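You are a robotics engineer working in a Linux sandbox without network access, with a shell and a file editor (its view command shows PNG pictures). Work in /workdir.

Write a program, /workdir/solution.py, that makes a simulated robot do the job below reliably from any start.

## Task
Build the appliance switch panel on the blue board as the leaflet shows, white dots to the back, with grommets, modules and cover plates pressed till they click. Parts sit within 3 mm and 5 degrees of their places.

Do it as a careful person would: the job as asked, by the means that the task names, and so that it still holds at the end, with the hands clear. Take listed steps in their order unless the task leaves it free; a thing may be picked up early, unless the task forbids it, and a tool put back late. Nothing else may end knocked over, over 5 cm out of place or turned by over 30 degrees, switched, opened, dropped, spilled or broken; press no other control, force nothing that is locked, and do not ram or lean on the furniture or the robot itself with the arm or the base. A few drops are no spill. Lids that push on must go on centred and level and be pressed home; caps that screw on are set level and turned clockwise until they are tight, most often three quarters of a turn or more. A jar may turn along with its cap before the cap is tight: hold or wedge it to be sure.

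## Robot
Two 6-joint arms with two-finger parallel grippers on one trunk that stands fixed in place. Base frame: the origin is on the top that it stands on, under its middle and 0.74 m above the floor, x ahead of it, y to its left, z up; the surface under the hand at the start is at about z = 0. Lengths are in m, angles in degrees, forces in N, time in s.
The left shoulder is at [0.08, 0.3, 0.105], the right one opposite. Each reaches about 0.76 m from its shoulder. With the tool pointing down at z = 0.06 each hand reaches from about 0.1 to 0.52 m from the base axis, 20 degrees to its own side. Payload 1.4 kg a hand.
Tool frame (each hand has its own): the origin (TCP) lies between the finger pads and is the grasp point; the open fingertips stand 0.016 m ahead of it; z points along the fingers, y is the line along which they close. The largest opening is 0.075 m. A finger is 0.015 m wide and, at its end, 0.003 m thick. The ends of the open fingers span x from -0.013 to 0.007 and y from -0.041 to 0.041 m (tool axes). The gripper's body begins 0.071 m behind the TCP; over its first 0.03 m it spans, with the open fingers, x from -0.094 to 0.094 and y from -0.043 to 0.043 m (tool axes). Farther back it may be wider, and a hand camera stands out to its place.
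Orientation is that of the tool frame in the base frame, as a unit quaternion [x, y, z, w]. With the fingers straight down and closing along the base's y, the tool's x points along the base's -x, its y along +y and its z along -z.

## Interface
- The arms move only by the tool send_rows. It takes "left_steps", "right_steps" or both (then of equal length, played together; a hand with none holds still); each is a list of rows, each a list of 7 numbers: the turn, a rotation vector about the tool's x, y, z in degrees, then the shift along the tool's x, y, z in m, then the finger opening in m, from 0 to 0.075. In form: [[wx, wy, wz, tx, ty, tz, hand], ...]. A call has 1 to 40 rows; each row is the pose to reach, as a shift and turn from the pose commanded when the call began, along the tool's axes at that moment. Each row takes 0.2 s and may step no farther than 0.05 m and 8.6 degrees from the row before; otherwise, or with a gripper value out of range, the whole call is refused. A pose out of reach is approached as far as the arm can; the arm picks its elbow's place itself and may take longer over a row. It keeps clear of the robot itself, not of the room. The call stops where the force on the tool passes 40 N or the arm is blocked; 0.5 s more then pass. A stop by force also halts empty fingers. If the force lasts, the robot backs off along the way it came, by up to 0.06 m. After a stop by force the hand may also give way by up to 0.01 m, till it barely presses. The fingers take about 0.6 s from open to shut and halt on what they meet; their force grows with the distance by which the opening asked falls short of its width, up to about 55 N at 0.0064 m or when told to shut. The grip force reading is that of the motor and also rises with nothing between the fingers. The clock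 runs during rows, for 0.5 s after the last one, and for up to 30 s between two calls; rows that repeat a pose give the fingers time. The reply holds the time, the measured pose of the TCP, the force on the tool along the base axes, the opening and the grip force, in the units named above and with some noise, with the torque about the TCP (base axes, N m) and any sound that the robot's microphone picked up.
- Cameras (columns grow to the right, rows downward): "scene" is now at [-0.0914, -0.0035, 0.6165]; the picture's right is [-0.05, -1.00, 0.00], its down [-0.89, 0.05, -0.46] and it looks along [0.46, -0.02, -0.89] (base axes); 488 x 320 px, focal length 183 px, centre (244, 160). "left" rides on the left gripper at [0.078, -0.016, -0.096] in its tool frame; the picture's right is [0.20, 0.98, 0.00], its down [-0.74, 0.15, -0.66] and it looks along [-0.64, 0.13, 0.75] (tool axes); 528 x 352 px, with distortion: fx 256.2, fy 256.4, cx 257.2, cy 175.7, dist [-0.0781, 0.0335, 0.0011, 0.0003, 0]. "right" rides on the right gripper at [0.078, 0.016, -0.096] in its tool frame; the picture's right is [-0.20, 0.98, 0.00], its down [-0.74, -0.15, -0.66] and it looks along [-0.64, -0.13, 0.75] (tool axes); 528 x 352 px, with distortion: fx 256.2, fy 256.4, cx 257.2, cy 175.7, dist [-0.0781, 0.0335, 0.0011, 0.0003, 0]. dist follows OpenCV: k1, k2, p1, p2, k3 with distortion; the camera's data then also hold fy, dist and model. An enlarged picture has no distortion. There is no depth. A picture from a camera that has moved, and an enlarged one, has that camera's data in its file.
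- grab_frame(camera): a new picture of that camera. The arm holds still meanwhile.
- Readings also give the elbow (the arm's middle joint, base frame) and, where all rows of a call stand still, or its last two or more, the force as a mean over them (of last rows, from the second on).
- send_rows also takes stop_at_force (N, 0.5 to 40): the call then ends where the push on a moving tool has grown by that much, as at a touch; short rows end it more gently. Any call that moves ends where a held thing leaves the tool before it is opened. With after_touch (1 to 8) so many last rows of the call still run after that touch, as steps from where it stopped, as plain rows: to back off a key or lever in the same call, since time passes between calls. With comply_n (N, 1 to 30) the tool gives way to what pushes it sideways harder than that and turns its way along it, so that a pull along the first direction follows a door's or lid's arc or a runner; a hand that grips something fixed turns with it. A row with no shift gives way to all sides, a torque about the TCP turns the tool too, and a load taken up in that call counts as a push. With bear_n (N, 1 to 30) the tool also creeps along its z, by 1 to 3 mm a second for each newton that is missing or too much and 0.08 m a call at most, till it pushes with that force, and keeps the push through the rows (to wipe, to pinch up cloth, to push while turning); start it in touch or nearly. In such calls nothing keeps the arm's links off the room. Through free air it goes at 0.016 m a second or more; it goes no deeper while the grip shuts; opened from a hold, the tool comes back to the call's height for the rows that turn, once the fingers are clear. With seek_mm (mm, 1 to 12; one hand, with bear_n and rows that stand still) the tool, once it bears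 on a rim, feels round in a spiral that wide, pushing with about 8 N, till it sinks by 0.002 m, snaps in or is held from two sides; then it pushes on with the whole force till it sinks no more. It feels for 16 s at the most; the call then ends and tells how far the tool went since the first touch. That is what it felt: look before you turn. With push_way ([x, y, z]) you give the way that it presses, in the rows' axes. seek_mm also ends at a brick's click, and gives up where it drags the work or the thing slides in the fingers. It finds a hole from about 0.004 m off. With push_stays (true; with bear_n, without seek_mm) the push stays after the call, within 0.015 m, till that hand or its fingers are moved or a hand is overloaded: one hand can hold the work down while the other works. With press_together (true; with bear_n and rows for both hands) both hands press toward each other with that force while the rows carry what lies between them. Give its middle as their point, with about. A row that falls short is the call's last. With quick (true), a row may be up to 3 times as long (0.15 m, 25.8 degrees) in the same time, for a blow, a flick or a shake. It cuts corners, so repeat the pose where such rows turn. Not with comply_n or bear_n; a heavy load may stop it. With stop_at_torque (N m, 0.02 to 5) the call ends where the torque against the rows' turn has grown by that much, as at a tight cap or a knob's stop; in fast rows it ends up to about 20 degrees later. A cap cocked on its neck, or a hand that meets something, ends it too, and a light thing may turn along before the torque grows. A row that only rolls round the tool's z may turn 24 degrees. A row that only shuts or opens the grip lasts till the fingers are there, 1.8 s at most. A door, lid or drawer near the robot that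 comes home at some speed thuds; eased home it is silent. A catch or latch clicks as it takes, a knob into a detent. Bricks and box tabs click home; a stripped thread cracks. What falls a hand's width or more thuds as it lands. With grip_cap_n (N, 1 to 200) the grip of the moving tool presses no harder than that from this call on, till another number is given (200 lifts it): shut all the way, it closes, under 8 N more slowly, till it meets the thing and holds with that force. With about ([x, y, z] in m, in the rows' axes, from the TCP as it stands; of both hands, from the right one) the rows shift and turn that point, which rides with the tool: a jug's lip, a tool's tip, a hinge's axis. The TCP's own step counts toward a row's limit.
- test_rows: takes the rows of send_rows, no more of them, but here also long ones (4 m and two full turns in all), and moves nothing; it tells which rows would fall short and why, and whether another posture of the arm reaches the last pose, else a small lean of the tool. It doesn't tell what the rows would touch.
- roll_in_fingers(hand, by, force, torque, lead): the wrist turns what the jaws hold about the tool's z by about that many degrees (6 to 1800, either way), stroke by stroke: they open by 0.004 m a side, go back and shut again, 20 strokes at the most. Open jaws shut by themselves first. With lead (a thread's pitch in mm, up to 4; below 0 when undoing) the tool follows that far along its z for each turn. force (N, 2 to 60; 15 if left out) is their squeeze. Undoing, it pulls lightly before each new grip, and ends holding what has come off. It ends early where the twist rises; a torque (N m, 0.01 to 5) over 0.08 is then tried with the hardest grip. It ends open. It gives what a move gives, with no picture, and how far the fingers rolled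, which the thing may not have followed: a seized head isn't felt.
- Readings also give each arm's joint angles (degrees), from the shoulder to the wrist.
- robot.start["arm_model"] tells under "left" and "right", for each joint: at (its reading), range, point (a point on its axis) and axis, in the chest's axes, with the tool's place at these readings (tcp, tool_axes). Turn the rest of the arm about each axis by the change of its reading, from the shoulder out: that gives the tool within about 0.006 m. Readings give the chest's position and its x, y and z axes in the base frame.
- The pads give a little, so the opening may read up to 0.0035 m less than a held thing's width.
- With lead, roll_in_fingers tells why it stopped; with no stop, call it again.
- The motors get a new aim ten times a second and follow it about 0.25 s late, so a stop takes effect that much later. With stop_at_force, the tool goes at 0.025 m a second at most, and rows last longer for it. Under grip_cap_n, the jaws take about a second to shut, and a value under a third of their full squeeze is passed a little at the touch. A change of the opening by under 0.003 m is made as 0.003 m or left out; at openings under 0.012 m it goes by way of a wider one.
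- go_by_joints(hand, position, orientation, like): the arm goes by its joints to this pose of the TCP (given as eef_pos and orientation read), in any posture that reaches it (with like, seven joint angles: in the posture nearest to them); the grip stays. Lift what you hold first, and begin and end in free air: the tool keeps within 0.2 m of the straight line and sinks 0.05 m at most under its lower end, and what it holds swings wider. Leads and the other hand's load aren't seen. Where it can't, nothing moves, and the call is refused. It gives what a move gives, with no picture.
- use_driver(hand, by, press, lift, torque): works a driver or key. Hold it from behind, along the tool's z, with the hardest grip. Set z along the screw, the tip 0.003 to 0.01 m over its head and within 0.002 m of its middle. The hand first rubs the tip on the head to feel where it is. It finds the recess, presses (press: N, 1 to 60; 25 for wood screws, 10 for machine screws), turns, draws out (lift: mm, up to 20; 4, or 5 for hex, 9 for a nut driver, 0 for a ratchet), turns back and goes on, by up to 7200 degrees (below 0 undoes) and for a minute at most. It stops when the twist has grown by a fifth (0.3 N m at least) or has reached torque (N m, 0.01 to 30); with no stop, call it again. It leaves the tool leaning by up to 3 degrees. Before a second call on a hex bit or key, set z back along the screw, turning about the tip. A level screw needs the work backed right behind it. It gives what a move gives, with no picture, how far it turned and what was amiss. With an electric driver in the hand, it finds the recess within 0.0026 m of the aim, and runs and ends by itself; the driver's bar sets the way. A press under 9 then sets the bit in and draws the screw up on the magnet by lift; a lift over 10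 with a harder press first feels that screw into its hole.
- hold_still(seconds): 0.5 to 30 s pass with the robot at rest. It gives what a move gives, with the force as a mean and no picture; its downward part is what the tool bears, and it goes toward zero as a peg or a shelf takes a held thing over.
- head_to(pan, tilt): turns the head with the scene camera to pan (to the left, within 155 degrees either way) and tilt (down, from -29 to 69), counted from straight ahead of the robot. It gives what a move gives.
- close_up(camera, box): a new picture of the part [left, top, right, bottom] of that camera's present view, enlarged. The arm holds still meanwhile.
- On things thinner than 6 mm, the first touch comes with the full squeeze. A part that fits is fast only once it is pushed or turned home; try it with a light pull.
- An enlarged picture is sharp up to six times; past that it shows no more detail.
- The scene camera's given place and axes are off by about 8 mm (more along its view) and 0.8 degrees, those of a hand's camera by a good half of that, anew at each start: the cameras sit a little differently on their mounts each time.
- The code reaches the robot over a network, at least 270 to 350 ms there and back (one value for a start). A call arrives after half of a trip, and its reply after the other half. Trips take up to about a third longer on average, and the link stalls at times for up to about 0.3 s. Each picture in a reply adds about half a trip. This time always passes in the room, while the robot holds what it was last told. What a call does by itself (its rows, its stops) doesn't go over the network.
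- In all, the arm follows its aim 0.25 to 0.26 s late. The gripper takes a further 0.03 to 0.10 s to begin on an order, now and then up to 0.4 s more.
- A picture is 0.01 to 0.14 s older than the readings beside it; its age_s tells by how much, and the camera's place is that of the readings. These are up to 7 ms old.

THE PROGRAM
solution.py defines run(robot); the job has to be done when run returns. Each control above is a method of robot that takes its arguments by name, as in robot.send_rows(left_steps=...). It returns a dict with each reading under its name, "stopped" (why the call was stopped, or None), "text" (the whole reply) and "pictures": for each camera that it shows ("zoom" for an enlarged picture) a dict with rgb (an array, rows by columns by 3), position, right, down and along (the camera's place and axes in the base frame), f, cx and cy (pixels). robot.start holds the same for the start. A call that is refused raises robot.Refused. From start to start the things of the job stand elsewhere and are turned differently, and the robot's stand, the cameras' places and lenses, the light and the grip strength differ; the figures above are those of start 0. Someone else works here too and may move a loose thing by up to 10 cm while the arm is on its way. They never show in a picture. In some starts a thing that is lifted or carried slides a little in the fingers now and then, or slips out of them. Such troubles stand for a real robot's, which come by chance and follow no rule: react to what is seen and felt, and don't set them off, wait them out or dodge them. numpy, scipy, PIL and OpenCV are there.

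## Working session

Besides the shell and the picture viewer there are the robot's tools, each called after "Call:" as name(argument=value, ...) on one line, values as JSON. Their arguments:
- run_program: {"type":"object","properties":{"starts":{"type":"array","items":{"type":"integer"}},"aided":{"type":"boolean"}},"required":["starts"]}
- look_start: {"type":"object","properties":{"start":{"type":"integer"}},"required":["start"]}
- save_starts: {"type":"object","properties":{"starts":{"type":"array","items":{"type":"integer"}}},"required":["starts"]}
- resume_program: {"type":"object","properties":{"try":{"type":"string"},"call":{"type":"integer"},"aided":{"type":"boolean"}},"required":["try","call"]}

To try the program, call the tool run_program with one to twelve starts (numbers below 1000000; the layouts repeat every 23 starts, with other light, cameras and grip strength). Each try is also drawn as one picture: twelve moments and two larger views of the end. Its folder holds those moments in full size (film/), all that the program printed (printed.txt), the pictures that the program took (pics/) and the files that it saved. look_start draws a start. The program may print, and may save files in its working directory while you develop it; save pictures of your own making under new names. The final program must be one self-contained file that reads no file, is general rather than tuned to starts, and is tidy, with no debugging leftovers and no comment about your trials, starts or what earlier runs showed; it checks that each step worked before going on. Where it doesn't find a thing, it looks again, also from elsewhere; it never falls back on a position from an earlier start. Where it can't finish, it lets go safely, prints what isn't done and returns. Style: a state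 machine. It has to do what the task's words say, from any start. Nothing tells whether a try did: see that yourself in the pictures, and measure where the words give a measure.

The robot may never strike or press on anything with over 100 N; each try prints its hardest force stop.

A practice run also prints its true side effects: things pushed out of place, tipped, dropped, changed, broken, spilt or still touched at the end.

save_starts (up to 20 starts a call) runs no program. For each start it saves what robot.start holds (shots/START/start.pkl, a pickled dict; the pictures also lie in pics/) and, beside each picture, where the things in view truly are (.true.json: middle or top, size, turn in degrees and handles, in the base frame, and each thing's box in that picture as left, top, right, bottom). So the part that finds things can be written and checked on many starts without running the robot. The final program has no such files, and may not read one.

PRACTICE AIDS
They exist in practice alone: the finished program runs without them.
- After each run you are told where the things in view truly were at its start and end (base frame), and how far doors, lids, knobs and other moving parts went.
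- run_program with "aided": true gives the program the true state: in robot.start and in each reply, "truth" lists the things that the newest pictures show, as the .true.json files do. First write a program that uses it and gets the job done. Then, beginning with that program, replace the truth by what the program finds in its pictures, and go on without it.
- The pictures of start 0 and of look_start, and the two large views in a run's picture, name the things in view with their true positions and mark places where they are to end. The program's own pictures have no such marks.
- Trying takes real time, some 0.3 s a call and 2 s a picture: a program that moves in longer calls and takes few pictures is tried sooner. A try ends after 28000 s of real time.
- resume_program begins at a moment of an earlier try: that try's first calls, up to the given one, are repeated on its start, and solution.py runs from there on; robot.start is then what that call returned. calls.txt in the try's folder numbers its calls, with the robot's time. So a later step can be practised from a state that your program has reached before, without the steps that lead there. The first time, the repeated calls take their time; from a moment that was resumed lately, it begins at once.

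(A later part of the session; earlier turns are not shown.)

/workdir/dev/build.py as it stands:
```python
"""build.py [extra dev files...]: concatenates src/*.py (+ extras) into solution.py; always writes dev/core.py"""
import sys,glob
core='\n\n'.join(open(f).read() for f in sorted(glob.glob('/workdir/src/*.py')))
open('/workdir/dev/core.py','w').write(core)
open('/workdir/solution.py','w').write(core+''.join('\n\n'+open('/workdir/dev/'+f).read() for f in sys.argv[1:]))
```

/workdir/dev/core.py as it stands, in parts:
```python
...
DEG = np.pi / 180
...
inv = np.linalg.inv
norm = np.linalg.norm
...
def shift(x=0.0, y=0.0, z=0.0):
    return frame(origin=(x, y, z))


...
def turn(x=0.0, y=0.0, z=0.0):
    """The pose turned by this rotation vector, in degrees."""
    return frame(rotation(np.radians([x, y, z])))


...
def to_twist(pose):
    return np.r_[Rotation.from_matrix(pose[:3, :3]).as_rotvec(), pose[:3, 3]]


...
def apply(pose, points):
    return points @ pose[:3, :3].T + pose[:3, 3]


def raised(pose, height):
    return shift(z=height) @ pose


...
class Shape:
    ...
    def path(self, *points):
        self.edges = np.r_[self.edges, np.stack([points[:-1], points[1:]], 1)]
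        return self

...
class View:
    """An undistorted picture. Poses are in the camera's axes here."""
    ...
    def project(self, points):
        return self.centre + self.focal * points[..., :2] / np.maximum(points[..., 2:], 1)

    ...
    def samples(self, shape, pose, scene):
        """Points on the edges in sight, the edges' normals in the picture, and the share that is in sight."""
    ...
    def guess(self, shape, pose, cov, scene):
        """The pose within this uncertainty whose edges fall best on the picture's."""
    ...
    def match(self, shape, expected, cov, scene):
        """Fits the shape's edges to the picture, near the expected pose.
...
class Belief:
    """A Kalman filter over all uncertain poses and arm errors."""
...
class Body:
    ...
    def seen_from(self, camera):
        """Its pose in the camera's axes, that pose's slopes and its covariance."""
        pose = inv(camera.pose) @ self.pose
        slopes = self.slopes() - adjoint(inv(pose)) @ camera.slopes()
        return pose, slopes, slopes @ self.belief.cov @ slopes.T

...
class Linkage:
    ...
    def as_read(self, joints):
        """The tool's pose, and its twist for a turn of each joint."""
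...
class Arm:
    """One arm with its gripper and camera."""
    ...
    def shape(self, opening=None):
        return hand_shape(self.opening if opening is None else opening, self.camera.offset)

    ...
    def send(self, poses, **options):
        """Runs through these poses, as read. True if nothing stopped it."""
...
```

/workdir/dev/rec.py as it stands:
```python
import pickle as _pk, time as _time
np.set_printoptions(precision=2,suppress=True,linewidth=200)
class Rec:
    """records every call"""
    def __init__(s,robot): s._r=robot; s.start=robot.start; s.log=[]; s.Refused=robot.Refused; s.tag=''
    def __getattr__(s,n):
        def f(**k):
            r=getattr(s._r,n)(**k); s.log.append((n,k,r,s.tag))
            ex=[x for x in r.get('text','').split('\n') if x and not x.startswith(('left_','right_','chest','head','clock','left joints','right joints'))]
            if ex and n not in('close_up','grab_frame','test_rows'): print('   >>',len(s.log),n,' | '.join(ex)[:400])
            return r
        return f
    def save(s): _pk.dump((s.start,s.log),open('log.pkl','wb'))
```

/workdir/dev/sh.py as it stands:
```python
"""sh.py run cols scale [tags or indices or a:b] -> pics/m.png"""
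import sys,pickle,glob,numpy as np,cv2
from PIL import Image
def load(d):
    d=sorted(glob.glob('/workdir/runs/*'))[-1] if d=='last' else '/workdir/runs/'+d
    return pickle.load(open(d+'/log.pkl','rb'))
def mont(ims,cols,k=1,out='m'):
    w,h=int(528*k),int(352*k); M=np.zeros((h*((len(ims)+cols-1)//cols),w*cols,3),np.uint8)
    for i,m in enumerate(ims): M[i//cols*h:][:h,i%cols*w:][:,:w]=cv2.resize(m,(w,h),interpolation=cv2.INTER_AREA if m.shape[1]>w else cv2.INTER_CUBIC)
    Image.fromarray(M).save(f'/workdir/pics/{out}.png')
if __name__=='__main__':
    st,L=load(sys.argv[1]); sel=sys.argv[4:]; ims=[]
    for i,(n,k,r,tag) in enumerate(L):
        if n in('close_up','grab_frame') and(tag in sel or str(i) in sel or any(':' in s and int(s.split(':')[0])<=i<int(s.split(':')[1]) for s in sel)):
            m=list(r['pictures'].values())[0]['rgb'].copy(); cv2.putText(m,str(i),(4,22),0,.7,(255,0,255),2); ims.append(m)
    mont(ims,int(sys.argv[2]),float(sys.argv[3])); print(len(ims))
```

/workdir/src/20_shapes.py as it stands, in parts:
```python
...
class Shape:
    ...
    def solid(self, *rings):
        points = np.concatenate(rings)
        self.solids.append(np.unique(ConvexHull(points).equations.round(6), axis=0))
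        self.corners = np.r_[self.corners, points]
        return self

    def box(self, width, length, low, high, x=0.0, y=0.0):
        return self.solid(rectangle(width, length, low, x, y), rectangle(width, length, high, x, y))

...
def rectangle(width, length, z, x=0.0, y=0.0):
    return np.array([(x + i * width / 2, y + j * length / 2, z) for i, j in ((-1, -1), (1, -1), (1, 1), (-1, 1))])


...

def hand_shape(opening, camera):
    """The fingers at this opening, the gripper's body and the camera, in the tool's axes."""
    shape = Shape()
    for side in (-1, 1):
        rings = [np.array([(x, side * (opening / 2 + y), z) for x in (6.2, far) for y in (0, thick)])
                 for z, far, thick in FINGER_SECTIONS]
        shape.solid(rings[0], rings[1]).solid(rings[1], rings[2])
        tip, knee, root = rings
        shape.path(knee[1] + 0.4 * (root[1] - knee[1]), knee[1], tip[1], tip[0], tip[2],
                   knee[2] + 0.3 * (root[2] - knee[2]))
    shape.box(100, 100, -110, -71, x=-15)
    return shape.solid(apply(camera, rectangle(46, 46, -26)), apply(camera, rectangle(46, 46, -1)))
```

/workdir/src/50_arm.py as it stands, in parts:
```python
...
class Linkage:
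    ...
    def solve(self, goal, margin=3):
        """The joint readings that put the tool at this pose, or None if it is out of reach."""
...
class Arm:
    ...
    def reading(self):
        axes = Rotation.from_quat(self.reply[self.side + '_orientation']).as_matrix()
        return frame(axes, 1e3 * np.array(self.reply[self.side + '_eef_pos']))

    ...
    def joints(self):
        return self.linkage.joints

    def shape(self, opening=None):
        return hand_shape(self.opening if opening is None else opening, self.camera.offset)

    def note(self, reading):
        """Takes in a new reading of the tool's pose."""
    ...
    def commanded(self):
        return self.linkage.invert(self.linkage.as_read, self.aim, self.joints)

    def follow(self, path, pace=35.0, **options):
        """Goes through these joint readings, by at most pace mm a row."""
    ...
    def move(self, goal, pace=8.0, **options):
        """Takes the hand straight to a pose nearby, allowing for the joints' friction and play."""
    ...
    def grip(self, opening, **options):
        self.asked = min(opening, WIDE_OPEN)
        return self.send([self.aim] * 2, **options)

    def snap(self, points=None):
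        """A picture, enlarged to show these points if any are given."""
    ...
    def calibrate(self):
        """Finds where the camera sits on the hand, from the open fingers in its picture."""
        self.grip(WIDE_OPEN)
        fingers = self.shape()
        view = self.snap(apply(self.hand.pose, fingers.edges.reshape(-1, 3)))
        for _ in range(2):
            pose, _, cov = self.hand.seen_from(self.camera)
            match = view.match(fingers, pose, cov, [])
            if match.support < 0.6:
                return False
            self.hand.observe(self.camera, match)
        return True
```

View /workdir/pics/m.png

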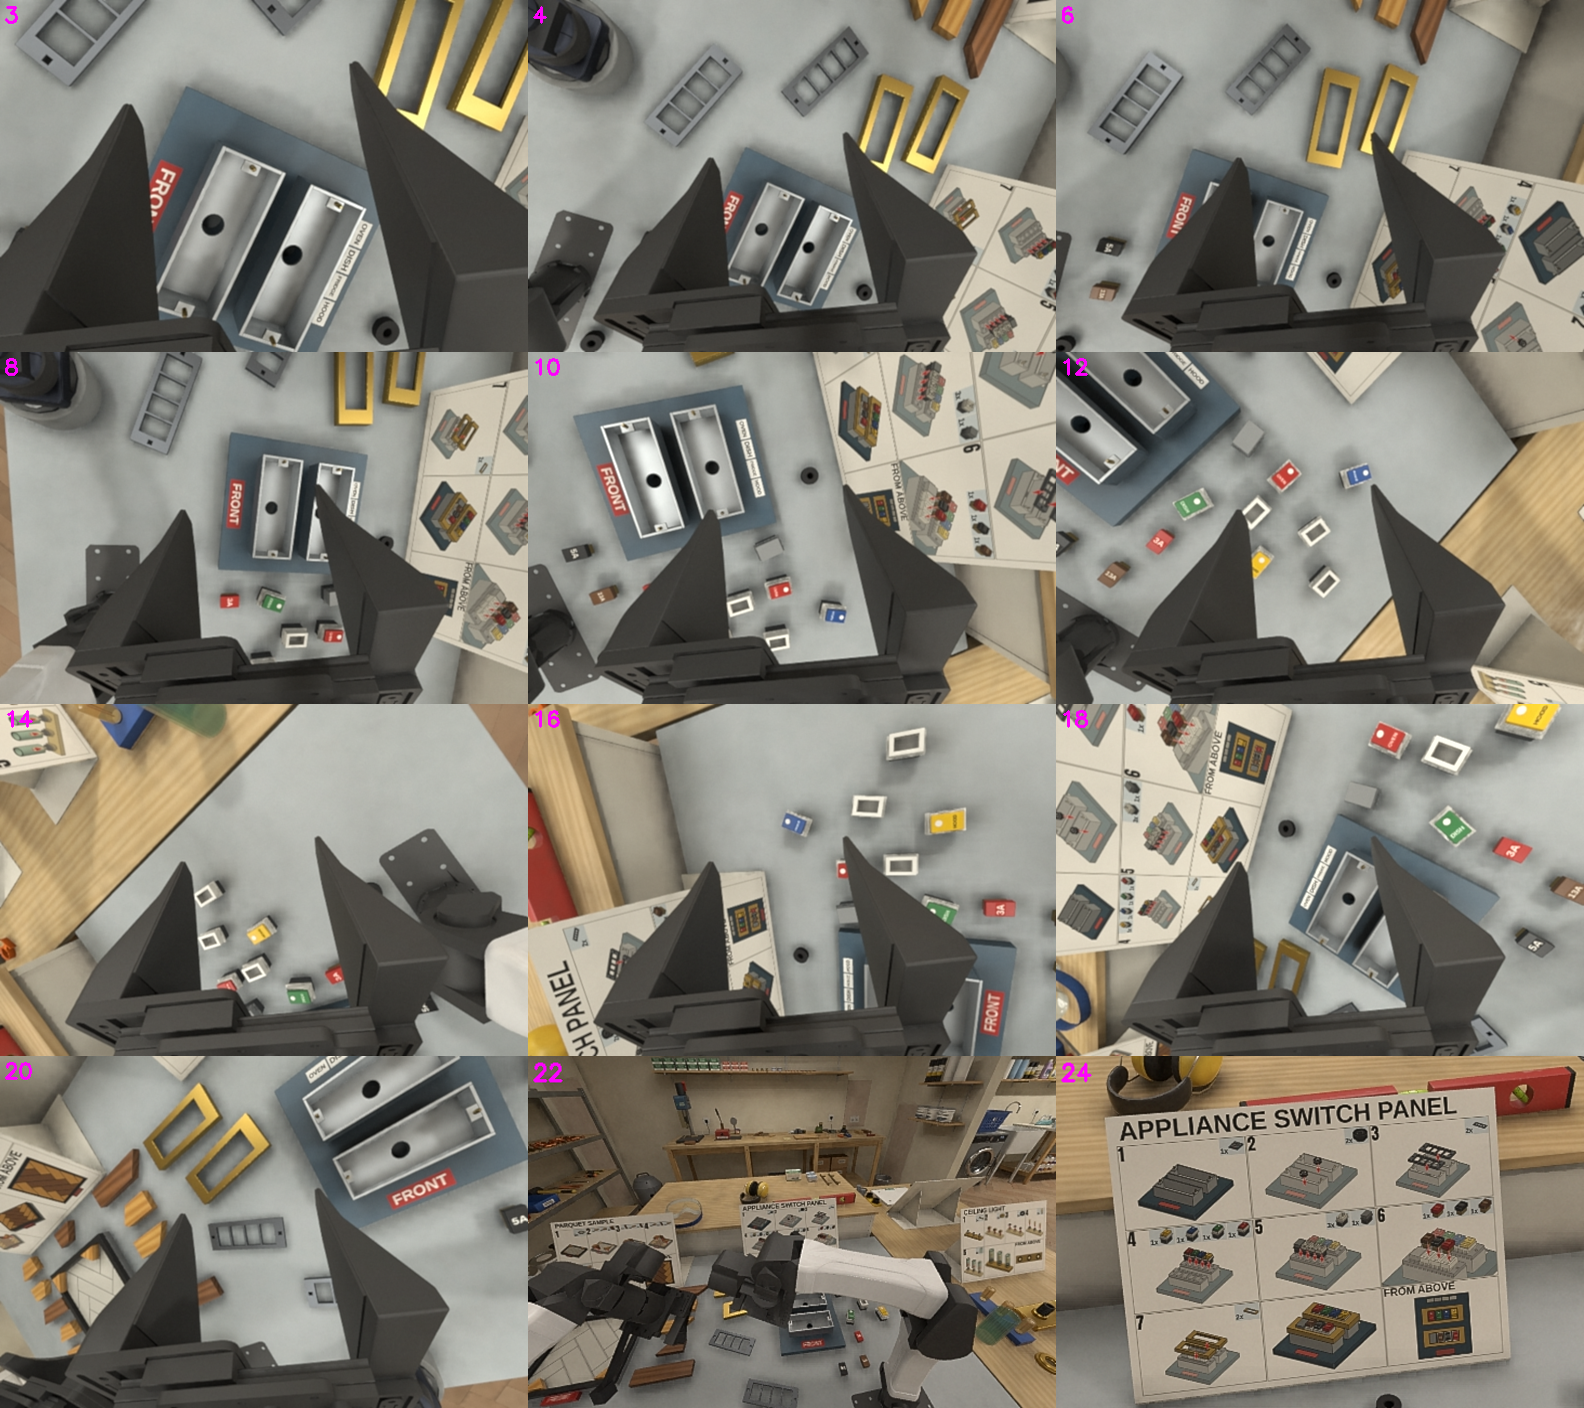

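```bash
cd /workdir && cat > dev/dbg.py <<'E'
import sys,pickle,time; sys.path.insert(0,'/workdir/dev')
from core import *
from sh import load,mont
np.set_printoptions(precision=2,suppress=True,linewidth=200)
U=np.r_[[1/DEG]*3,[1]*3]
def draw(view,items,scene=(),k=2,im=None):
    if im is None: im=cv2.resize((255*(view.rgb/255.)**.7).astype(np.uint8),None,fx=k,fy=k,interpolation=cv2.INTER_CUBIC)
    for sh,T in items:
        P,_,_=view.samples(sh,T,[s for s in scene if s[1] is not T])
        for x,y in np.round((view.project(P)+.5)*k-.5).astype(int): im[y,x]=(255,0,255); im[y,x+1]=(0,255,0); im[y+1,x]=(255,0,255); im[y+1,x+1]=(0,255,0)
    return im
class Fake:
    def __init__(s,run): s.start,s.log=load(run); s.i=0
    def __getattr__(s,n):
        def f(**k):
            while s.log[s.i][0]!=n: s.i+=1
            s.i+=1; s.last=s.log[s.i-1][2]; return s.last
        return f
E
cat > dev/t2.py <<'E'
from dbg import *
r=Fake('012_start0'); A=Arm(r,'right',Belief())
v=View(r.log[3][2]['pictures']['zoom']); pose,_,cov=A.hand.seen_from(A.camera); f=A.shape(75)
g=v.guess(f,pose,cov,[]); m=v.match(f,pose,cov,[]); print(to_twist(inv(pose)@g)*U,to_twist(inv(pose)@m.pose)*U,m.support,m.share)
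mont([draw(v,[(f,g)]),draw(v,[(f,m.pose)])],2,1.5)
E
cd dev && python3 t2.py
```

```text
[ 0.59 -0.35 -0.23 -2.98 -3.96  1.04] [ 0.6  -0.36 -0.23 -2.97 -3.95  1.04] 0.0 0.0
```

View /workdir/pics/m.png

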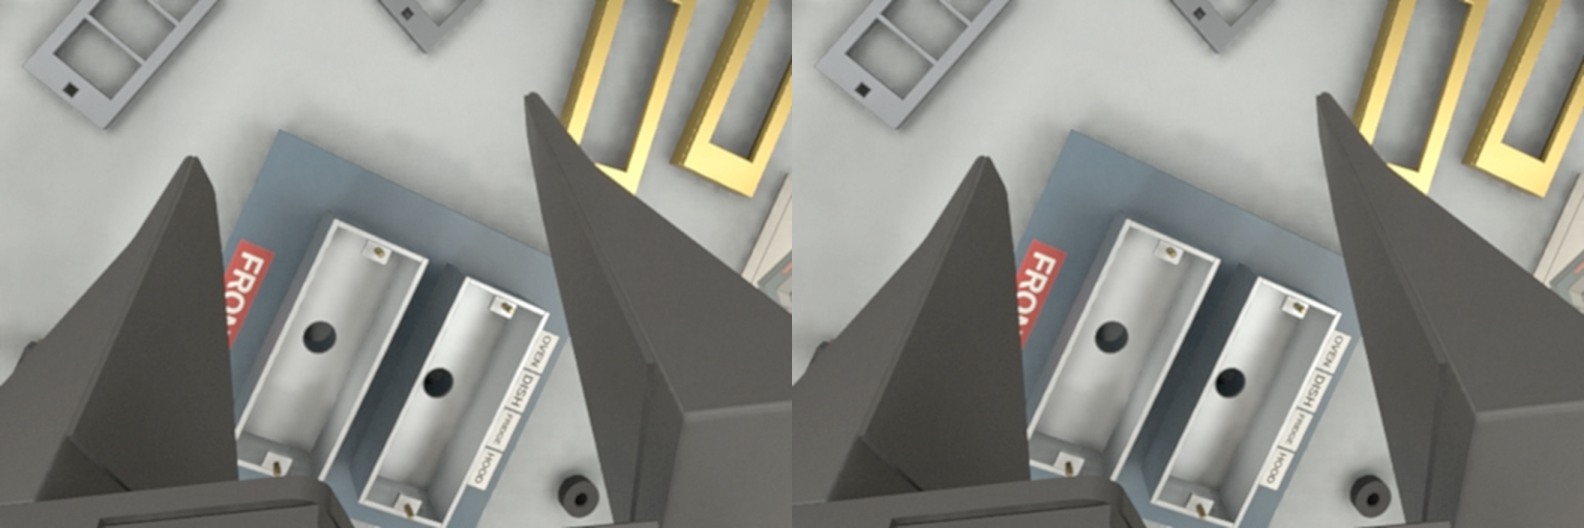

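```bash
cd /workdir/src && python3 - <<'E'
s=open('20_shapes.py').read()
s=s.replace('''def hand_shape(opening, camera):
    """The fingers at this opening, the gripper's body and the camera, in the tool's axes."""''','''def hand_shape(opening):
    """The fingers at this opening and the gripper's body, in the tool's axes."""''')
s=s.replace('''    shape.box(100, 100, -110, -71, x=-15)
    return shape.solid(apply(camera, rectangle(46, 46, -26)), apply(camera, rectangle(46, 46, -1)))
''','''    return shape.box(100, 100, -110, -71, x=-35)
''')
open('20_shapes.py','w').write(s)
s=open('50_arm.py').read()
s=s.replace('''    def shape(self, opening=None):
        return hand_shape(self.opening if opening is None else opening, self.camera.offset)

''','').replace('fingers = self.shape()','fingers = hand_shape(self.opening)')
open('50_arm.py','w').write(s)
E
cd /workdir && cat > dev/e2.py <<'E'
def run(robot):
    robot=Rec(robot)
    try:
        B=Belief(); A=Arm(robot,'right',B); Lf=Arm(robot,'left',B)
        q=np.radians([0,-30,110,75,90,0]); q[0]=Lf.joints[0]
        Lf.follow([q,np.radians([25,-30,110,75,90,0])])
        def side(j,tag):
            A.follow([np.radians(j)]); p=robot.grab_frame(camera='scene')['pictures']['scene']
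            d=(A.reading@[0,0,-90,1])[:3]/1e3-p['position']; u=p['cx']+p['f']*(d@p['right'])/(d@p['along']); v=p['cy']+p['f']*(d@p['down'])/(d@p['along']); w=p['f']*.2/norm(d)
            robot.tag='side'; robot.close_up(camera='scene',box=[int(u-w),int(v-w*.66),int(u+w),int(v+w*.66)]); robot.tag=''
        robot.head_to(pan=-10,tilt=40)
        side([10,-10,100,70,40,90],''); print(A.calibrate())
        side([10,-10,100,70,40,0],'')
        side([10,-10,100,70,40,-90],'')
        side([10,-10,100,60,10,-45],'')
        side([10,-10,100,60,10,45],'')
        side([10,-10,100,60,10,115],'')
        robot.tag='wide'; A.follow([np.radians([10,-10,100,70,60,90])]); A.snap(); A.grip(0); A.snap()
        # fine positioning
        def hand_pose(x,y,z,psi,al=0): return shift(x,y,z)@turn(z=psi)@turn(x=180)@turn(y=-al)
        G=hand_pose(330,-130,135,270,20); A.follow([A.linkage.solve(G)]); rng=np.random.default_rng(0)
        for i in range(8):
            G=shift(*rng.normal(size=2)*(3 if i%2 else .8),0)@G
            for k in range(4):
                A.move(G); print(i,k,(A.hand.pose-G)[:3,3],np.degrees(A.commanded()-A.joints))
        for i in range(8):
            G=raised(G,-4); A.move(G,pace=2); print('down',(A.hand.pose-G)[:3,3],np.degrees(A.commanded()-A.joints))
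    finally: robot.save()
E
python3 dev/build.py rec.py e2.py
```

```text
(no output)
```

Call:
run_program(starts=[0])

```text
start 0: the program ran to its end; ended at 87 s after 67 calls; force stops 0; side effects: none; picture: runs/013_start0/film.png
truly, at the start (base frame, m): blue mounting board middle [0.323, -0.138, 0.033], turned -93.0 degrees; grid yoke middle [0.131, 0.005, 0.004], turned -109.0 degrees; grid yoke middle [0.287, 0.116, 0.004], turned -114.0 degrees; brown fuse carrier middle [0.158, -0.27, 0.011], turned -90.0 degrees; black fuse carrier middle [0.151, -0.201, 0.011], turned -94.0 degrees; red fuse carrier middle [0.227, -0.284, 0.011], turned -89.0 degrees; brass cover plate middle [0.406, 0.078, 0.008], turned -84.0 degrees; cable grommet middle [0.5, -0.19, 0.008], turned -88.0 degrees; brass cover plate middle [0.496, 0.121, 0.008], turned -90.0 degrees; red switch module middle [0.401, -0.344, 0.019], turned -95.0 degrees; green switch module middle [0.293, -0.283, 0.019], turned -110.0 degrees; blue switch module middle [0.475, -0.418, 0.019], turned -118.0 degrees; yellow switch module middle [0.286, -0.397, 0.019], turned -88.0 degrees; grey blank module middle [0.405, -0.278, 0.018], turned -84.0 degrees; white fuse module middle [0.336, -0.347, 0.018], turned -92.0 degrees; white fuse module middle [0.373, -0.428, 0.018], turned -101.0 degrees
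truly, at the end (base frame, m): blue mounting board middle [0.323, -0.138, 0.033], turned -93.0 degrees; grid yoke middle [0.131, 0.005, 0.004], turned -109.0 degrees; grid yoke middle [0.287, 0.116, 0.004], turned -114.0 degrees; brown fuse carrier middle [0.158, -0.27, 0.011], turned -90.0 degrees; black fuse carrier middle [0.151, -0.201, 0.011], turned -94.0 degrees; red fuse carrier middle [0.227, -0.284, 0.011], turned -89.0 degrees; cable grommet middle [0.123, -0.366, 0.008], turned -76.0 degrees; brass cover plate middle [0.406, 0.078, 0.008], turned -84.0 degrees; cable grommet middle [0.5, -0.19, 0.008], turned -88.0 degrees; brass cover plate middle [0.496, 0.121, 0.008], turned -90.0 degrees; red switch module middle [0.401, -0.344, 0.019], turned -95.0 degrees; green switch module middle [0.293, -0.283, 0.019], turned -110.0 degrees; blue switch module middle [0.475, -0.418, 0.019], turned -118.0 degrees; yellow switch module middle [0.286, -0.397, 0.019], turned -88.0 degrees; grey blank module middle [0.405, -0.278, 0.018], turned -84.0 degrees; white fuse module middle [0.336, -0.347, 0.018], turned -92.0 degrees
True
0 0 [-0.24  0.64 -0.1 ] [ 0.15  0.19 -0.23 -0.17  0.35 -0.25]
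0 1 [0.84 0.07 0.  ] [-0.15  0.16 -0.16 -0.02  0.28 -0.06]
0 2 [-0.74  0.64  1.4 ] [ 0.08 -0.23  0.16 -0.21 -0.11 -0.19]
0 3 [ 1.44 -0.32  0.5 ] [-0.16 -0.26  0.38 -0.15 -0.06 -0.13]
1 0 [ 0.22 -1.34 -0.1 ] [-0.02  0.21 -0.22  0.08 -0.28 -0.12]
1 1 [ 0.94  0.62 -0.1 ] [ 0.26 -0.05  0.05 -0.2  -0.15  0.21]
1 2 [ 0.74  0.62 -0.  ] [ 0.3  -0.4   0.42 -0.22  0.35  0.27]
1 3 [-0.56  0.32 -0.6 ] [ 0.2  -0.29  0.15 -0.    0.36  0.3 ]
2 0 [-0.94 -0.17 -0.9 ] [-0.03  0.09 -0.24  0.03 -0.01  0.26]
2 1 [0.85 0.27 0.6 ] [ 0.02 -0.26 -0.07 -0.17  0.14  0.25]
2 2 [ 0.76 -0.67 -0.9 ] [ 0.4  -0.2  -0.08  0.09  0.31  0.19]
2 3 [-1.23  0.44 -0.9 ] [ 0.13  0.27 -0.46  0.26  0.14  0.26]
3 0 [-0.57  1.24 -0.1 ] [-0.32  0.09 -0.28  0.12  0.01  0.17]
3 1 [1.03 0.04 0.1 ] [-0.2  -0.31  0.34 -0.13  0.27 -0.22]
3 2 [-0.84 -0.01 -1.2 ] [ 0.03 -0.38  0.17  0.18  0.08 -0.19]
3 3 [-0.77  0.24  1.5 ] [-0.23 -0.3   0.05 -0.18 -0.04 -0.04]
4 0 [ 1.1  -0.25  1.2 ] [-0.05 -0.41  0.58 -0.38  0.29  0.15]
4 1 [-0.68 -0.7  -1.7 ] [ 0.2  -0.13 -0.12  0.11  0.19 -0.24]
4 2 [-0.98  0.5  -0.2 ] [-0.04  0.31 -0.36  0.22 -0.34 -0.13]
4 3 [-0.2   0.85 -0.2 ] [-0.31  0.03 -0.07 -0.04 -0.26  0.16]
5 0 [ 0.99  0.87 -0.9 ] [ 0.03 -0.48  0.32  0.02 -0.08 -0.15]
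5 1 [-0.73 -0.28  0.2 ] [-0.19 -0.21  0.06  0.3  -0.13 -0.17]
5 2 [-0.86 -1.52 -0.2 ] [-0.28  0.28 -0.3   0.04 -0.07 -0.17]
5 3 [ 0.77 -0.78 -0.5 ] [ 0.08  0.17 -0.3  -0.2   0.    0.03]
6 0 [ 1.15  0.15 -1.  ] [ 0.34 -0.54  0.36 -0.14  0.3   0.14]
6 1 [-1.65 -0.74 -0.7 ] [ 0.31 -0.11 -0.28  0.43  0.32 -0.11]
6 2 [-1.55 -0.74 -1.1 ] [ 0.21  0.34 -0.66  0.43  0.11  0.1 ]
6 3 [-0.27 -0.31  0.  ] [-0.17  0.31 -0.62  0.31 -0.2  -0.28]
7 0 [ 0.37  0.08 -2.  ] [-0.12 -0.51  0.1  -0.03 -0.11 -0.47]
7 1 [ 0.28 -0.24  0.8 ] [ 0.17 -0.25 -0.32  0.32  0.08 -0.06]
7 2 [-0.82  0.16  0.3 ] [ 0.17  0.34 -0.42  0.27 -0.07  0.28]
7 3 [1.24 1.13 0.2 ] [ 0.25  0.11 -0.13 -0.09  0.23  0.1 ]
down [-0.22  0.66 -0.8 ] [ 0.02 -0.15 -0.03  0.09  0.08 -0.26]
down [-0.43 -0.12 -0.3 ] [-0.09 -0.15  0.1  -0.27  0.11  0.22]
down [-0.42  0.16 -0.4 ] [ 0.14 -0.08  0.   -0.14  0.21  0.28]
down [ 1.27 -1.02 -1.  ] [-0.08  0.13  0.05  0.08 -0.08  0.29]
down [-0.22  0.76 -0.3 ] [ 0.14 -0.23  0.15 -0.07 -0.09  0.08]
down [ 0.57 -0.82 -0.1 ] [-0.12 -0.21  0.16 -0.18  0.05  0.09]
down [-0.42  1.26  0.  ] [-0.04  0.27  0.07  0.04 -0.18 -0.  ]
down [ 0.37  0.28 -0.3 ] [-0.26  0.19  0.22 -0.15 -0.25  0.11]
```

```bash
cd /workdir && python3 dev/sh.py last 3 1 side wide; cat > dev/e3.py <<'E'
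def run(robot):
    robot=Rec(robot)
    try:
        B=Belief(); A=Arm(robot,'right',B)
        def hand_pose(x,y,z,psi,al=0): return shift(x,y,z)@turn(z=psi)@turn(x=180)@turn(y=-al)
        G=hand_pose(330,-130,135,270,20); q0=A.linkage.solve(G); A.follow([q0]); L=A.linkage
        def go(q,n=1,tag=''):
            A.send([L.as_read(q)[0]]*n); print(tag,np.degrees(q-q0),np.degrees(A.joints-q0),(A.reading-G)[:3,3])
        for i in range(3): go(q0,tag='hold')
        for s in list(np.arange(1,15)*.07)+list(np.arange(13,-8,-1)*.07): go(q0+s*DEG,tag='ramp')
        for i in range(3): go(q0+s*DEG,n=10,tag='hold')
        for amp in(.6,.6,1,1,.4,.4):
            A.follow([q0+np.random.normal(size=6)*.5*DEG])
            A.send([L.as_read(q0+amp*DEG*(-1)**i*(1-i/10))[0] for i in range(11)]); print('dither',amp,np.degrees(A.joints-q0),(A.reading-G)[:3,3])
    finally: robot.save()
E
python3 dev/build.py rec.py e3.py
```

```text
8
```

View /workdir/pics/m.png

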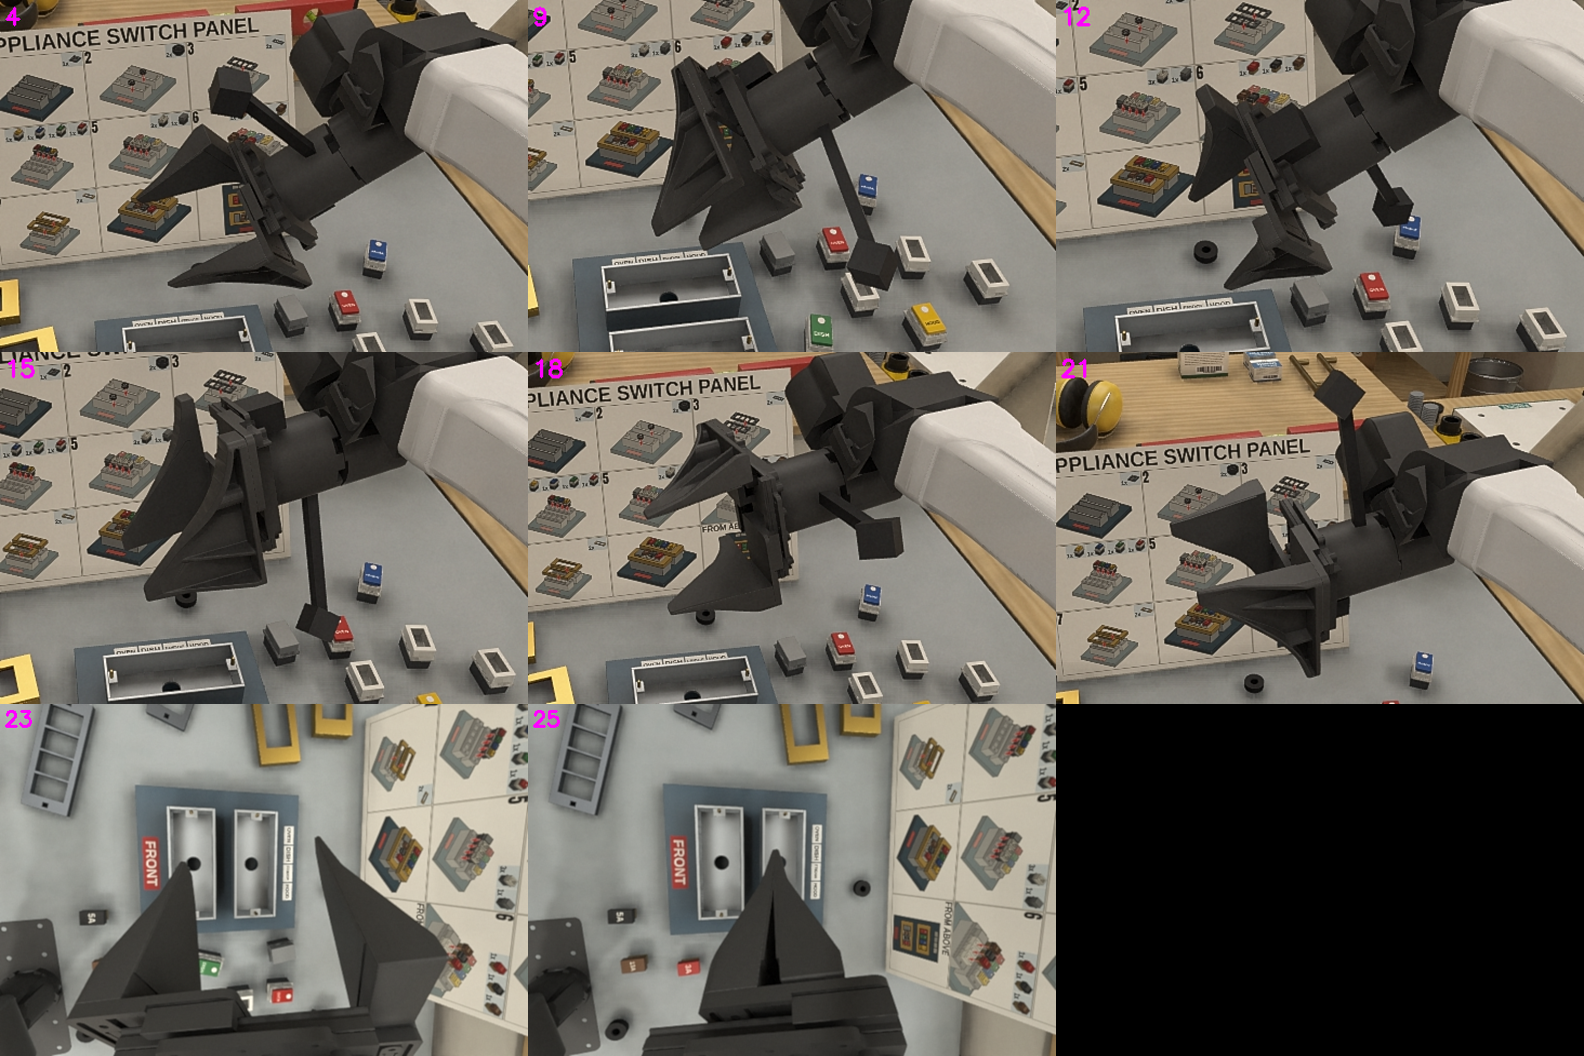

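Call:
run_program(starts=[0])

```text
start 0: the program ran to its end; ended at 78 s after 54 calls; force stops 0; side effects: none; picture: runs/014_start0/film.png
truly, at the start (base frame, m): blue mounting board middle [0.323, -0.138, 0.033], turned -93.0 degrees; grid yoke middle [0.131, 0.005, 0.004], turned -109.0 degrees; grid yoke middle [0.287, 0.116, 0.004], turned -114.0 degrees; brown fuse carrier middle [0.158, -0.27, 0.011], turned -90.0 degrees; black fuse carrier middle [0.151, -0.201, 0.011], turned -94.0 degrees; red fuse carrier middle [0.227, -0.284, 0.011], turned -89.0 degrees; brass cover plate middle [0.406, 0.078, 0.008], turned -84.0 degrees; cable grommet middle [0.5, -0.19, 0.008], turned -88.0 degrees; brass cover plate middle [0.496, 0.121, 0.008], turned -90.0 degrees; red switch module middle [0.401, -0.344, 0.019], turned -95.0 degrees; green switch module middle [0.293, -0.283, 0.019], turned -110.0 degrees; blue switch module middle [0.475, -0.418, 0.019], turned -118.0 degrees; yellow switch module middle [0.286, -0.397, 0.019], turned -88.0 degrees; grey blank module middle [0.405, -0.278, 0.018], turned -84.0 degrees; white fuse module middle [0.336, -0.347, 0.018], turned -92.0 degrees; white fuse module middle [0.373, -0.428, 0.018], turned -101.0 degrees
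truly, at the end (base frame, m): blue mounting board middle [0.323, -0.138, 0.033], turned -93.0 degrees; grid yoke middle [0.131, 0.005, 0.004], turned -109.0 degrees; grid yoke middle [0.287, 0.116, 0.004], turned -114.0 degrees; brown fuse carrier middle [0.158, -0.27, 0.011], turned -90.0 degrees; black fuse carrier middle [0.151, -0.201, 0.011], turned -94.0 degrees; red fuse carrier middle [0.227, -0.284, 0.011], turned -89.0 degrees; brass cover plate middle [0.406, 0.078, 0.008], turned -84.0 degrees; cable grommet middle [0.5, -0.19, 0.008], turned -88.0 degrees; brass cover plate middle [0.496, 0.121, 0.008], turned -90.0 degrees; red switch module middle [0.401, -0.344, 0.019], turned -95.0 degrees; green switch module middle [0.293, -0.283, 0.019], turned -110.0 degrees; blue switch module middle [0.475, -0.418, 0.019], turned -118.0 degrees; yellow switch module middle [0.286, -0.397, 0.019], turned -88.0 degrees; grey blank module middle [0.405, -0.278, 0.018], turned -84.0 degrees; white fuse module middle [0.336, -0.347, 0.018], turned -92.0 degrees; white fuse module middle [0.373, -0.428, 0.018], turned -101.0 degrees
76 1.15 0.74 1.1  0.78 0.5 ] [-7.7 -2.1 -9.8]
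ramp [0.84 0.84 0.84 0.84 0.84 0.84] [0.58 1.12 0.51 1.14 0.81 0.43] [-6.4 -2.6 -8.6]
ramp [0.77 0.77 0.77 0.77 0.77 0.77] [0.64 1.13 0.52 1.1  0.82 0.49] [-6.5 -2.3 -8.7]
ramp [0.7 0.7 0.7 0.7 0.7 0.7] [0.51 1.03 0.54 0.76 0.7  0.43] [-5.1 -1.9 -8.2]
ramp [0.63 0.63 0.63 0.63 0.63 0.63] [0.56 1.12 0.45 0.82 0.86 0.55] [-5.  -2.  -8.3]
ramp [0.56 0.56 0.56 0.56 0.56 0.56] [0.64 0.85 0.6  0.45 0.86 0.61] [-4.5 -1.2 -7.5]
ramp [0.49 0.49 0.49 0.49 0.49 0.49] [0.64 0.98 0.47 0.61 0.76 0.43] [-4.6 -1.  -7.6]
ramp [0.42 0.42 0.42 0.42 0.42 0.42] [0.61 0.77 0.54 0.36 0.8  0.62] [-4.  -0.9 -6.8]
ramp [0.35 0.35 0.35 0.35 0.35 0.35] [0.57 0.81 0.25 0.51 0.77 0.6 ] [-3.4 -0.7 -5.7]
ramp [0.28 0.28 0.28 0.28 0.28 0.28] [0.43 0.65 0.32 0.18 0.53 0.63] [-2.5 -0.2 -5.1]
ramp [0.21 0.21 0.21 0.21 0.21 0.21] [0.4  0.64 0.3  0.23 0.53 0.59] [-2.5 -0.4 -4.9]
ramp [0.14 0.14 0.14 0.14 0.14 0.14] [0.09 0.44 0.19 0.23 0.13 0.27] [-1.6 -0.7 -3.3]
ramp [0.07 0.07 0.07 0.07 0.07 0.07] [0.13 0.52 0.03 0.29 0.14 0.32] [-1.4 -0.3 -3. ]
ramp [0. 0. 0. 0. 0. 0.] [ 0.23  0.46 -0.05  0.29  0.11  0.36] [-1.5  0.4 -2.3]
ramp [-0.07 -0.07 -0.07 -0.07 -0.07 -0.07] [ 0.2   0.43 -0.25  0.3   0.17  0.28] [-0.6  0.5 -1.2]
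ramp [-0.14 -0.14 -0.14 -0.14 -0.14 -0.14] [ 0.    0.39 -0.29  0.3   0.1   0.18] [ 0.1 -0.2 -0.8]
ramp [-0.21 -0.21 -0.21 -0.21 -0.21 -0.21] [-0.17 -0.27 -0.17 -0.16 -0.08  0.09] [1.4 0.  2.3]
ramp [-0.28 -0.28 -0.28 -0.28 -0.28 -0.28] [-0.12 -0.24 -0.18 -0.19 -0.07  0.14] [1.4 0.3 2.2]
ramp [-0.35 -0.35 -0.35 -0.35 -0.35 -0.35] [-0.16 -0.15 -0.36 -0.08 -0.08  0.1 ] [1.8 0.3 2.6]
ramp [-0.42 -0.42 -0.42 -0.42 -0.42 -0.42] [-0.25 -0.24 -0.36 -0.15 -0.2  -0.36] [2.4 0.3 3.1]
ramp [-0.49 -0.49 -0.49 -0.49 -0.49 -0.49] [-0.28 -0.23 -0.39 -0.22 -0.23 -0.46] [2.9 0.4 3.2]
hold [-0.49 -0.49 -0.49 -0.49 -0.49 -0.49] [-0.28 -0.23 -0.41 -0.19 -0.23 -0.46] [2.9 0.4 3.3]
hold [-0.49 -0.49 -0.49 -0.49 -0.49 -0.49] [-0.3  -0.19 -0.43 -0.21 -0.23 -0.48] [3.1 0.4 3.2]
hold [-0.49 -0.49 -0.49 -0.49 -0.49 -0.49] [-0.3  -0.19 -0.45 -0.18 -0.23 -0.48] [3.1 0.4 3.3]
dither 0.6 [ 0.11 -0.01  0.18  0.    0.05  0.16] [-1.   0.  -0.8]
dither 0.6 [-0.09 -0.1  -0.16  0.31 -0.06 -0.33] [-0.2 -0.6  1.2]
dither 1 [ 0.19 -0.12  0.05  0.09  0.14  0.09] [-1.   0.2  0.3]
dither 1 [-0.05 -0.13 -0.08  0.2  -0.05 -0.04] [-0.4 -0.4  1. ]
dither 0.4 [ 0.07  0.21 -0.2   0.23 -0.08 -0.04] [-0.3  0.5 -0.2]
dither 0.4 [ 0.14 -0.06 -0.14  0.25  0.13  0.04] [-0.7  0.1  0.9]
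```

```bash
cd /workdir && head -20 runs/014_start0/printed.txt; cat > dev/e3.py <<'E'
def run(robot):
    robot=Rec(robot)
    try:
        B=Belief(); A=Arm(robot,'right',B)
        def hand_pose(x,y,z,psi,al=0): return shift(x,y,z)@turn(z=psi)@turn(x=180)@turn(y=-al)
        G=hand_pose(330,-130,135,270,20); q0=A.linkage.solve(G); A.follow([q0]); L=A.linkage
        def go(d,n=1,tag='',**k):
            a=A.aim; b=shift(*d)@G
            A.send([shift(*((b-a)[:3,3]*(i+1)/n))@a for i in range(n)],**k); print(tag,np.array(d,float),(A.reading-G)[:3,3],np.degrees(A.commanded()-A.joints))
        for s in list(np.arange(1,11)*.4)+list(np.arange(9,-1,-1)*.4): go([s,0,0],tag='x')
        for s in list(np.arange(1,11)*.4)+list(np.arange(9,-1,-1)*.4): go([0,s,0],n=4,tag='y4')
        for s in list(np.arange(1,11)*.4)+list(np.arange(9,-1,-1)*.4): go([0,0,-s],tag='z')
        for s in list(np.arange(1,11)*2): go([0,0,-s],n=8,tag='z8')
    finally: robot.save()
E
python3 dev/build.py rec.py e3.py
```

```text
hold [0. 0. 0. 0. 0. 0.] [-0.1   0.1  -0.04  0.2   0.28  0.08] [ 0.1 -1.5 -0.5]
hold [0. 0. 0. 0. 0. 0.] [-0.09  0.08 -0.02  0.19  0.28  0.09] [ 0.  -1.5 -0.5]
hold [0. 0. 0. 0. 0. 0.] [-0.09  0.08 -0.02  0.19  0.28  0.09] [ 0.  -1.5 -0.5]
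ramp [0.07 0.07 0.07 0.07 0.07 0.07] [-0.05  0.08  0.06  0.11  0.29  0.13] [-0.1 -1.3 -0.8]
ramp [0.14 0.14 0.14 0.14 0.14 0.14] [ 0.13 -0.02  0.54 -0.07  0.26  0.29] [-1.9 -1.  -2.5]
ramp [0.21 0.21 0.21 0.21 0.21 0.21] [ 0.27 -0.16  0.59 -0.12  0.26  0.36] [-2.4 -0.4 -2. ]
ramp [0.28 0.28 0.28 0.28 0.28 0.28] [0.05 0.07 0.4  0.41 0.11 0.15] [-3.  -1.7 -2.4]
ramp [0.35 0.35 0.35 0.35 0.35 0.35] [ 0.08 -0.03  0.47  0.31  0.1   0.28] [-3.1 -1.5 -2.2]
ramp [0.42 0.42 0.42 0.42 0.42 0.42] [0.2  0.28 0.41 0.5  0.23 0.24] [-3.6 -1.5 -3.6]
ramp [0.49 0.49 0.49 0.49 0.49 0.49] [0.22 0.27 0.4  0.51 0.24 0.27] [-3.7 -1.4 -3.5]
ramp [0.56 0.56 0.56 0.56 0.56 0.56] [0.26 0.46 0.47 0.62 0.21 0.25] [-4.4 -1.5 -4.8]
ramp [0.63 0.63 0.63 0.63 0.63 0.63] [0.24 0.38 0.63 0.41 0.18 0.34] [-4.3 -1.4 -5.1]
ramp [0.7 0.7 0.7 0.7 0.7 0.7] [0.27 0.52 0.51 0.66 0.13 0.25] [-4.8 -1.4 -5.3]
ramp [0.77 0.77 0.77 0.77 0.77 0.77] [0.55 0.86 0.5  0.95 0.7  0.48] [-5.9 -2.1 -7.2]
ramp [0.84 0.84 0.84 0.84 0.84 0.84] [0.54 0.87 0.52 0.96 0.59 0.47] [-6.1 -1.9 -7.3]
ramp [0.91 0.91 0.91 0.91 0.91 0.91] [0.42 0.86 1.03 0.86 0.55 0.3 ] [-7.2 -3.2 -9.6]
ramp [0.98 0.98 0.98 0.98 0.98 0.98] [0.77 0.84 1.04 0.96 0.87 0.52] [-8.3 -2.7 -9.6]
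ramp [0.91 0.91 0.91 0.91 0.91 0.91] [0.76 1.15 0.74 1.1  0.78 0.5 ] [-7.7 -2.1 -9.8]
ramp [0.84 0.84 0.84 0.84 0.84 0.84] [0.58 1.12 0.51 1.14 0.81 0.43] [-6.4 -2.6 -8.6]
ramp [0.77 0.77 0.77 0.77 0.77 0.77] [0.64 1.13 0.52 1.1  0.82 0.49] [-6.5 -2.3 -8.7]
```

Call:
run_program(starts=[0])

```text
start 0: the program ran to its end; ended at 105 s after 71 calls; force stops 0; side effects: none; picture: runs/015_start0/film.png
truly, at the start (base frame, m): blue mounting board middle [0.323, -0.138, 0.033], turned -93.0 degrees; grid yoke middle [0.131, 0.005, 0.004], turned -109.0 degrees; grid yoke middle [0.287, 0.116, 0.004], turned -114.0 degrees; brown fuse carrier middle [0.158, -0.27, 0.011], turned -90.0 degrees; black fuse carrier middle [0.151, -0.201, 0.011], turned -94.0 degrees; red fuse carrier middle [0.227, -0.284, 0.011], turned -89.0 degrees; brass cover plate middle [0.406, 0.078, 0.008], turned -84.0 degrees; cable grommet middle [0.5, -0.19, 0.008], turned -88.0 degrees; brass cover plate middle [0.496, 0.121, 0.008], turned -90.0 degrees; red switch module middle [0.401, -0.344, 0.019], turned -95.0 degrees; green switch module middle [0.293, -0.283, 0.019], turned -110.0 degrees; blue switch module middle [0.475, -0.418, 0.019], turned -118.0 degrees; yellow switch module middle [0.286, -0.397, 0.019], turned -88.0 degrees; grey blank module middle [0.405, -0.278, 0.018], turned -84.0 degrees; white fuse module middle [0.336, -0.347, 0.018], turned -92.0 degrees; white fuse module middle [0.373, -0.428, 0.018], turned -101.0 degrees
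truly, at the end (base frame, m): blue mounting board middle [0.323, -0.138, 0.033], turned -93.0 degrees; grid yoke middle [0.131, 0.005, 0.004], turned -109.0 degrees; grid yoke middle [0.287, 0.116, 0.004], turned -114.0 degrees; brown fuse carrier middle [0.158, -0.27, 0.011], turned -90.0 degrees; black fuse carrier middle [0.151, -0.201, 0.011], turned -94.0 degrees; red fuse carrier middle [0.227, -0.284, 0.011], turned -89.0 degrees; brass cover plate middle [0.406, 0.078, 0.008], turned -84.0 degrees; cable grommet middle [0.5, -0.19, 0.008], turned -88.0 degrees; brass cover plate middle [0.496, 0.121, 0.008], turned -90.0 degrees; red switch module middle [0.401, -0.344, 0.019], turned -95.0 degrees; green switch module middle [0.293, -0.283, 0.019], turned -110.0 degrees; blue switch module middle [0.475, -0.418, 0.019], turned -118.0 degrees; yellow switch module middle [0.286, -0.397, 0.019], turned -88.0 degrees; grey blank module middle [0.405, -0.278, 0.018], turned -84.0 degrees; white fuse module middle [0.336, -0.347, 0.018], turned -92.0 degrees; white fuse module middle [0.373, -0.428, 0.018], turned -101.0 degrees
[0.  1.2 0. ] [0.5 1.7 0.5] [-0.08 -0.11  0.23 -0.04 -0.11 -0.16]
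y4 [0.  0.8 0. ] [ 0.8  0.8 -0.4] [ 0.01 -0.21  0.16 -0.01 -0.12 -0.05]
y4 [0.  0.4 0. ] [-0.2  0.4 -0.8] [-0.1  -0.12 -0.03  0.01 -0.18 -0.23]
y4 [0. 0. 0.] [-0.3  0.5 -0.8] [-0.19 -0.15  0.    0.04 -0.2  -0.32]
z [ 0.   0.  -0.4] [-0.3  0.5 -0.8] [-0.19 -0.15  0.1  -0.06 -0.2  -0.32]
z [ 0.   0.  -0.8] [-0.3  0.4 -0.8] [-0.17 -0.15  0.18 -0.15 -0.19 -0.3 ]
z [ 0.   0.  -1.2] [-0.2  0.5 -1. ] [-0.18 -0.18  0.26 -0.2  -0.19 -0.31]
z [ 0.   0.  -1.6] [-0.2  0.5 -1. ] [-0.18 -0.18  0.36 -0.29 -0.19 -0.31]
z [ 0.  0. -2.] [-0.5  0.2 -2.6] [-0.1  -0.12  0.01 -0.06 -0.07 -0.23]
z [ 0.   0.  -2.4] [-0.3  0.  -2.6] [-0.05 -0.14  0.13 -0.17 -0.06 -0.18]
z [ 0.   0.  -2.8] [-0.3  0.  -2.6] [-0.05 -0.14  0.22 -0.26 -0.06 -0.18]
z [ 0.   0.  -3.2] [-0.3  0.1 -2.8] [-0.12 -0.12  0.24 -0.25 -0.18 -0.25]
z [ 0.   0.  -3.6] [ 0.   0.6 -3.7] [-0.17 -0.22  0.24 -0.14 -0.17 -0.22]
z [ 0.  0. -4.] [ 0.1  0.4 -3.7] [-0.17 -0.09  0.17 -0.07 -0.26 -0.24]
z [ 0.   0.  -3.6] [ 0.1  0.4 -3.7] [-0.13 -0.22  0.24 -0.15 -0.17 -0.18]
z [ 0.   0.  -3.2] [ 0.1  0.3 -3.6] [-0.11 -0.21  0.16 -0.09 -0.16 -0.16]
z [ 0.   0.  -2.8] [ 0.1  0.3 -3.7] [-0.1  -0.1  -0.08  0.16 -0.14 -0.16]
z [ 0.   0.  -2.4] [ 0.1  0.3 -3.6] [-0.1  -0.1  -0.16  0.22 -0.14 -0.16]
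z [ 0.  0. -2.] [ 0.   0.7 -3.2] [-0.17 -0.12 -0.14  0.25 -0.15 -0.24]
z [ 0.   0.  -1.6] [-0.2  0.4 -3.2] [-0.16 -0.15 -0.18  0.2  -0.17 -0.21]
z [ 0.   0.  -1.2] [-0.4  0.5 -2.9] [-0.19 -0.12 -0.24  0.24 -0.18 -0.24]
z [ 0.   0.  -0.8] [-0.5  0.  -2.5] [-0.12 -0.05 -0.31  0.23 -0.17 -0.17]
z [ 0.   0.  -0.4] [-0.4  0.  -2.4] [-0.11 -0.07 -0.36  0.29 -0.16 -0.16]
z [ 0.  0. -0.] [-0.5 -0.2 -1.7] [-0.05 -0.16 -0.18  0.04 -0.07 -0.08]
z8 [ 0.  0. -2.] [ 0.   0.1 -2.3] [-0.08 -0.06  0.01  0.02 -0.13 -0.14]
z8 [ 0.  0. -4.] [ 0.2  0.3 -3.8] [-0.09 -0.13  0.2  -0.1  -0.13 -0.15]
z8 [ 0.  0. -6.] [-0.6 -0.4 -6.7] [-0.01 -0.04 -0.1  -0.06 -0.06 -0.14]
z8 [ 0.  0. -8.] [-0.4 -0.4 -8.8] [-0.04 -0.04 -0.12  0.02 -0.17 -0.26]
z8 [  0.   0. -10.] [ 0.1 -0.3 -9.2] [-0.   -0.05  0.25 -0.25 -0.12 -0.07]
z8 [  0.   0. -12.] [ -0.2  -0.3 -11.5] [-0.05 -0.09  0.23 -0.3  -0.15 -0.09]
z8 [  0.   0. -14.] [  0.2   0.4 -14.2] [-0.11 -0.13  0.11 -0.03 -0.12 -0.01]
z8 [  0.   0. -16.] [  0.3   0.3 -14.7] [-0.06 -0.04  0.34 -0.22 -0.1  -0.15]
z8 [  0.   0. -18.] [  0.2   0.4 -17.7] [-0.09 -0.03  0.1   0.01 -0.11 -0.17]
z8 [  0.   0. -20.] [ -0.8  -0.6 -19.9] [-0.05  0.06 -0.02 -0.19 -0.15 -0.1 ]
```

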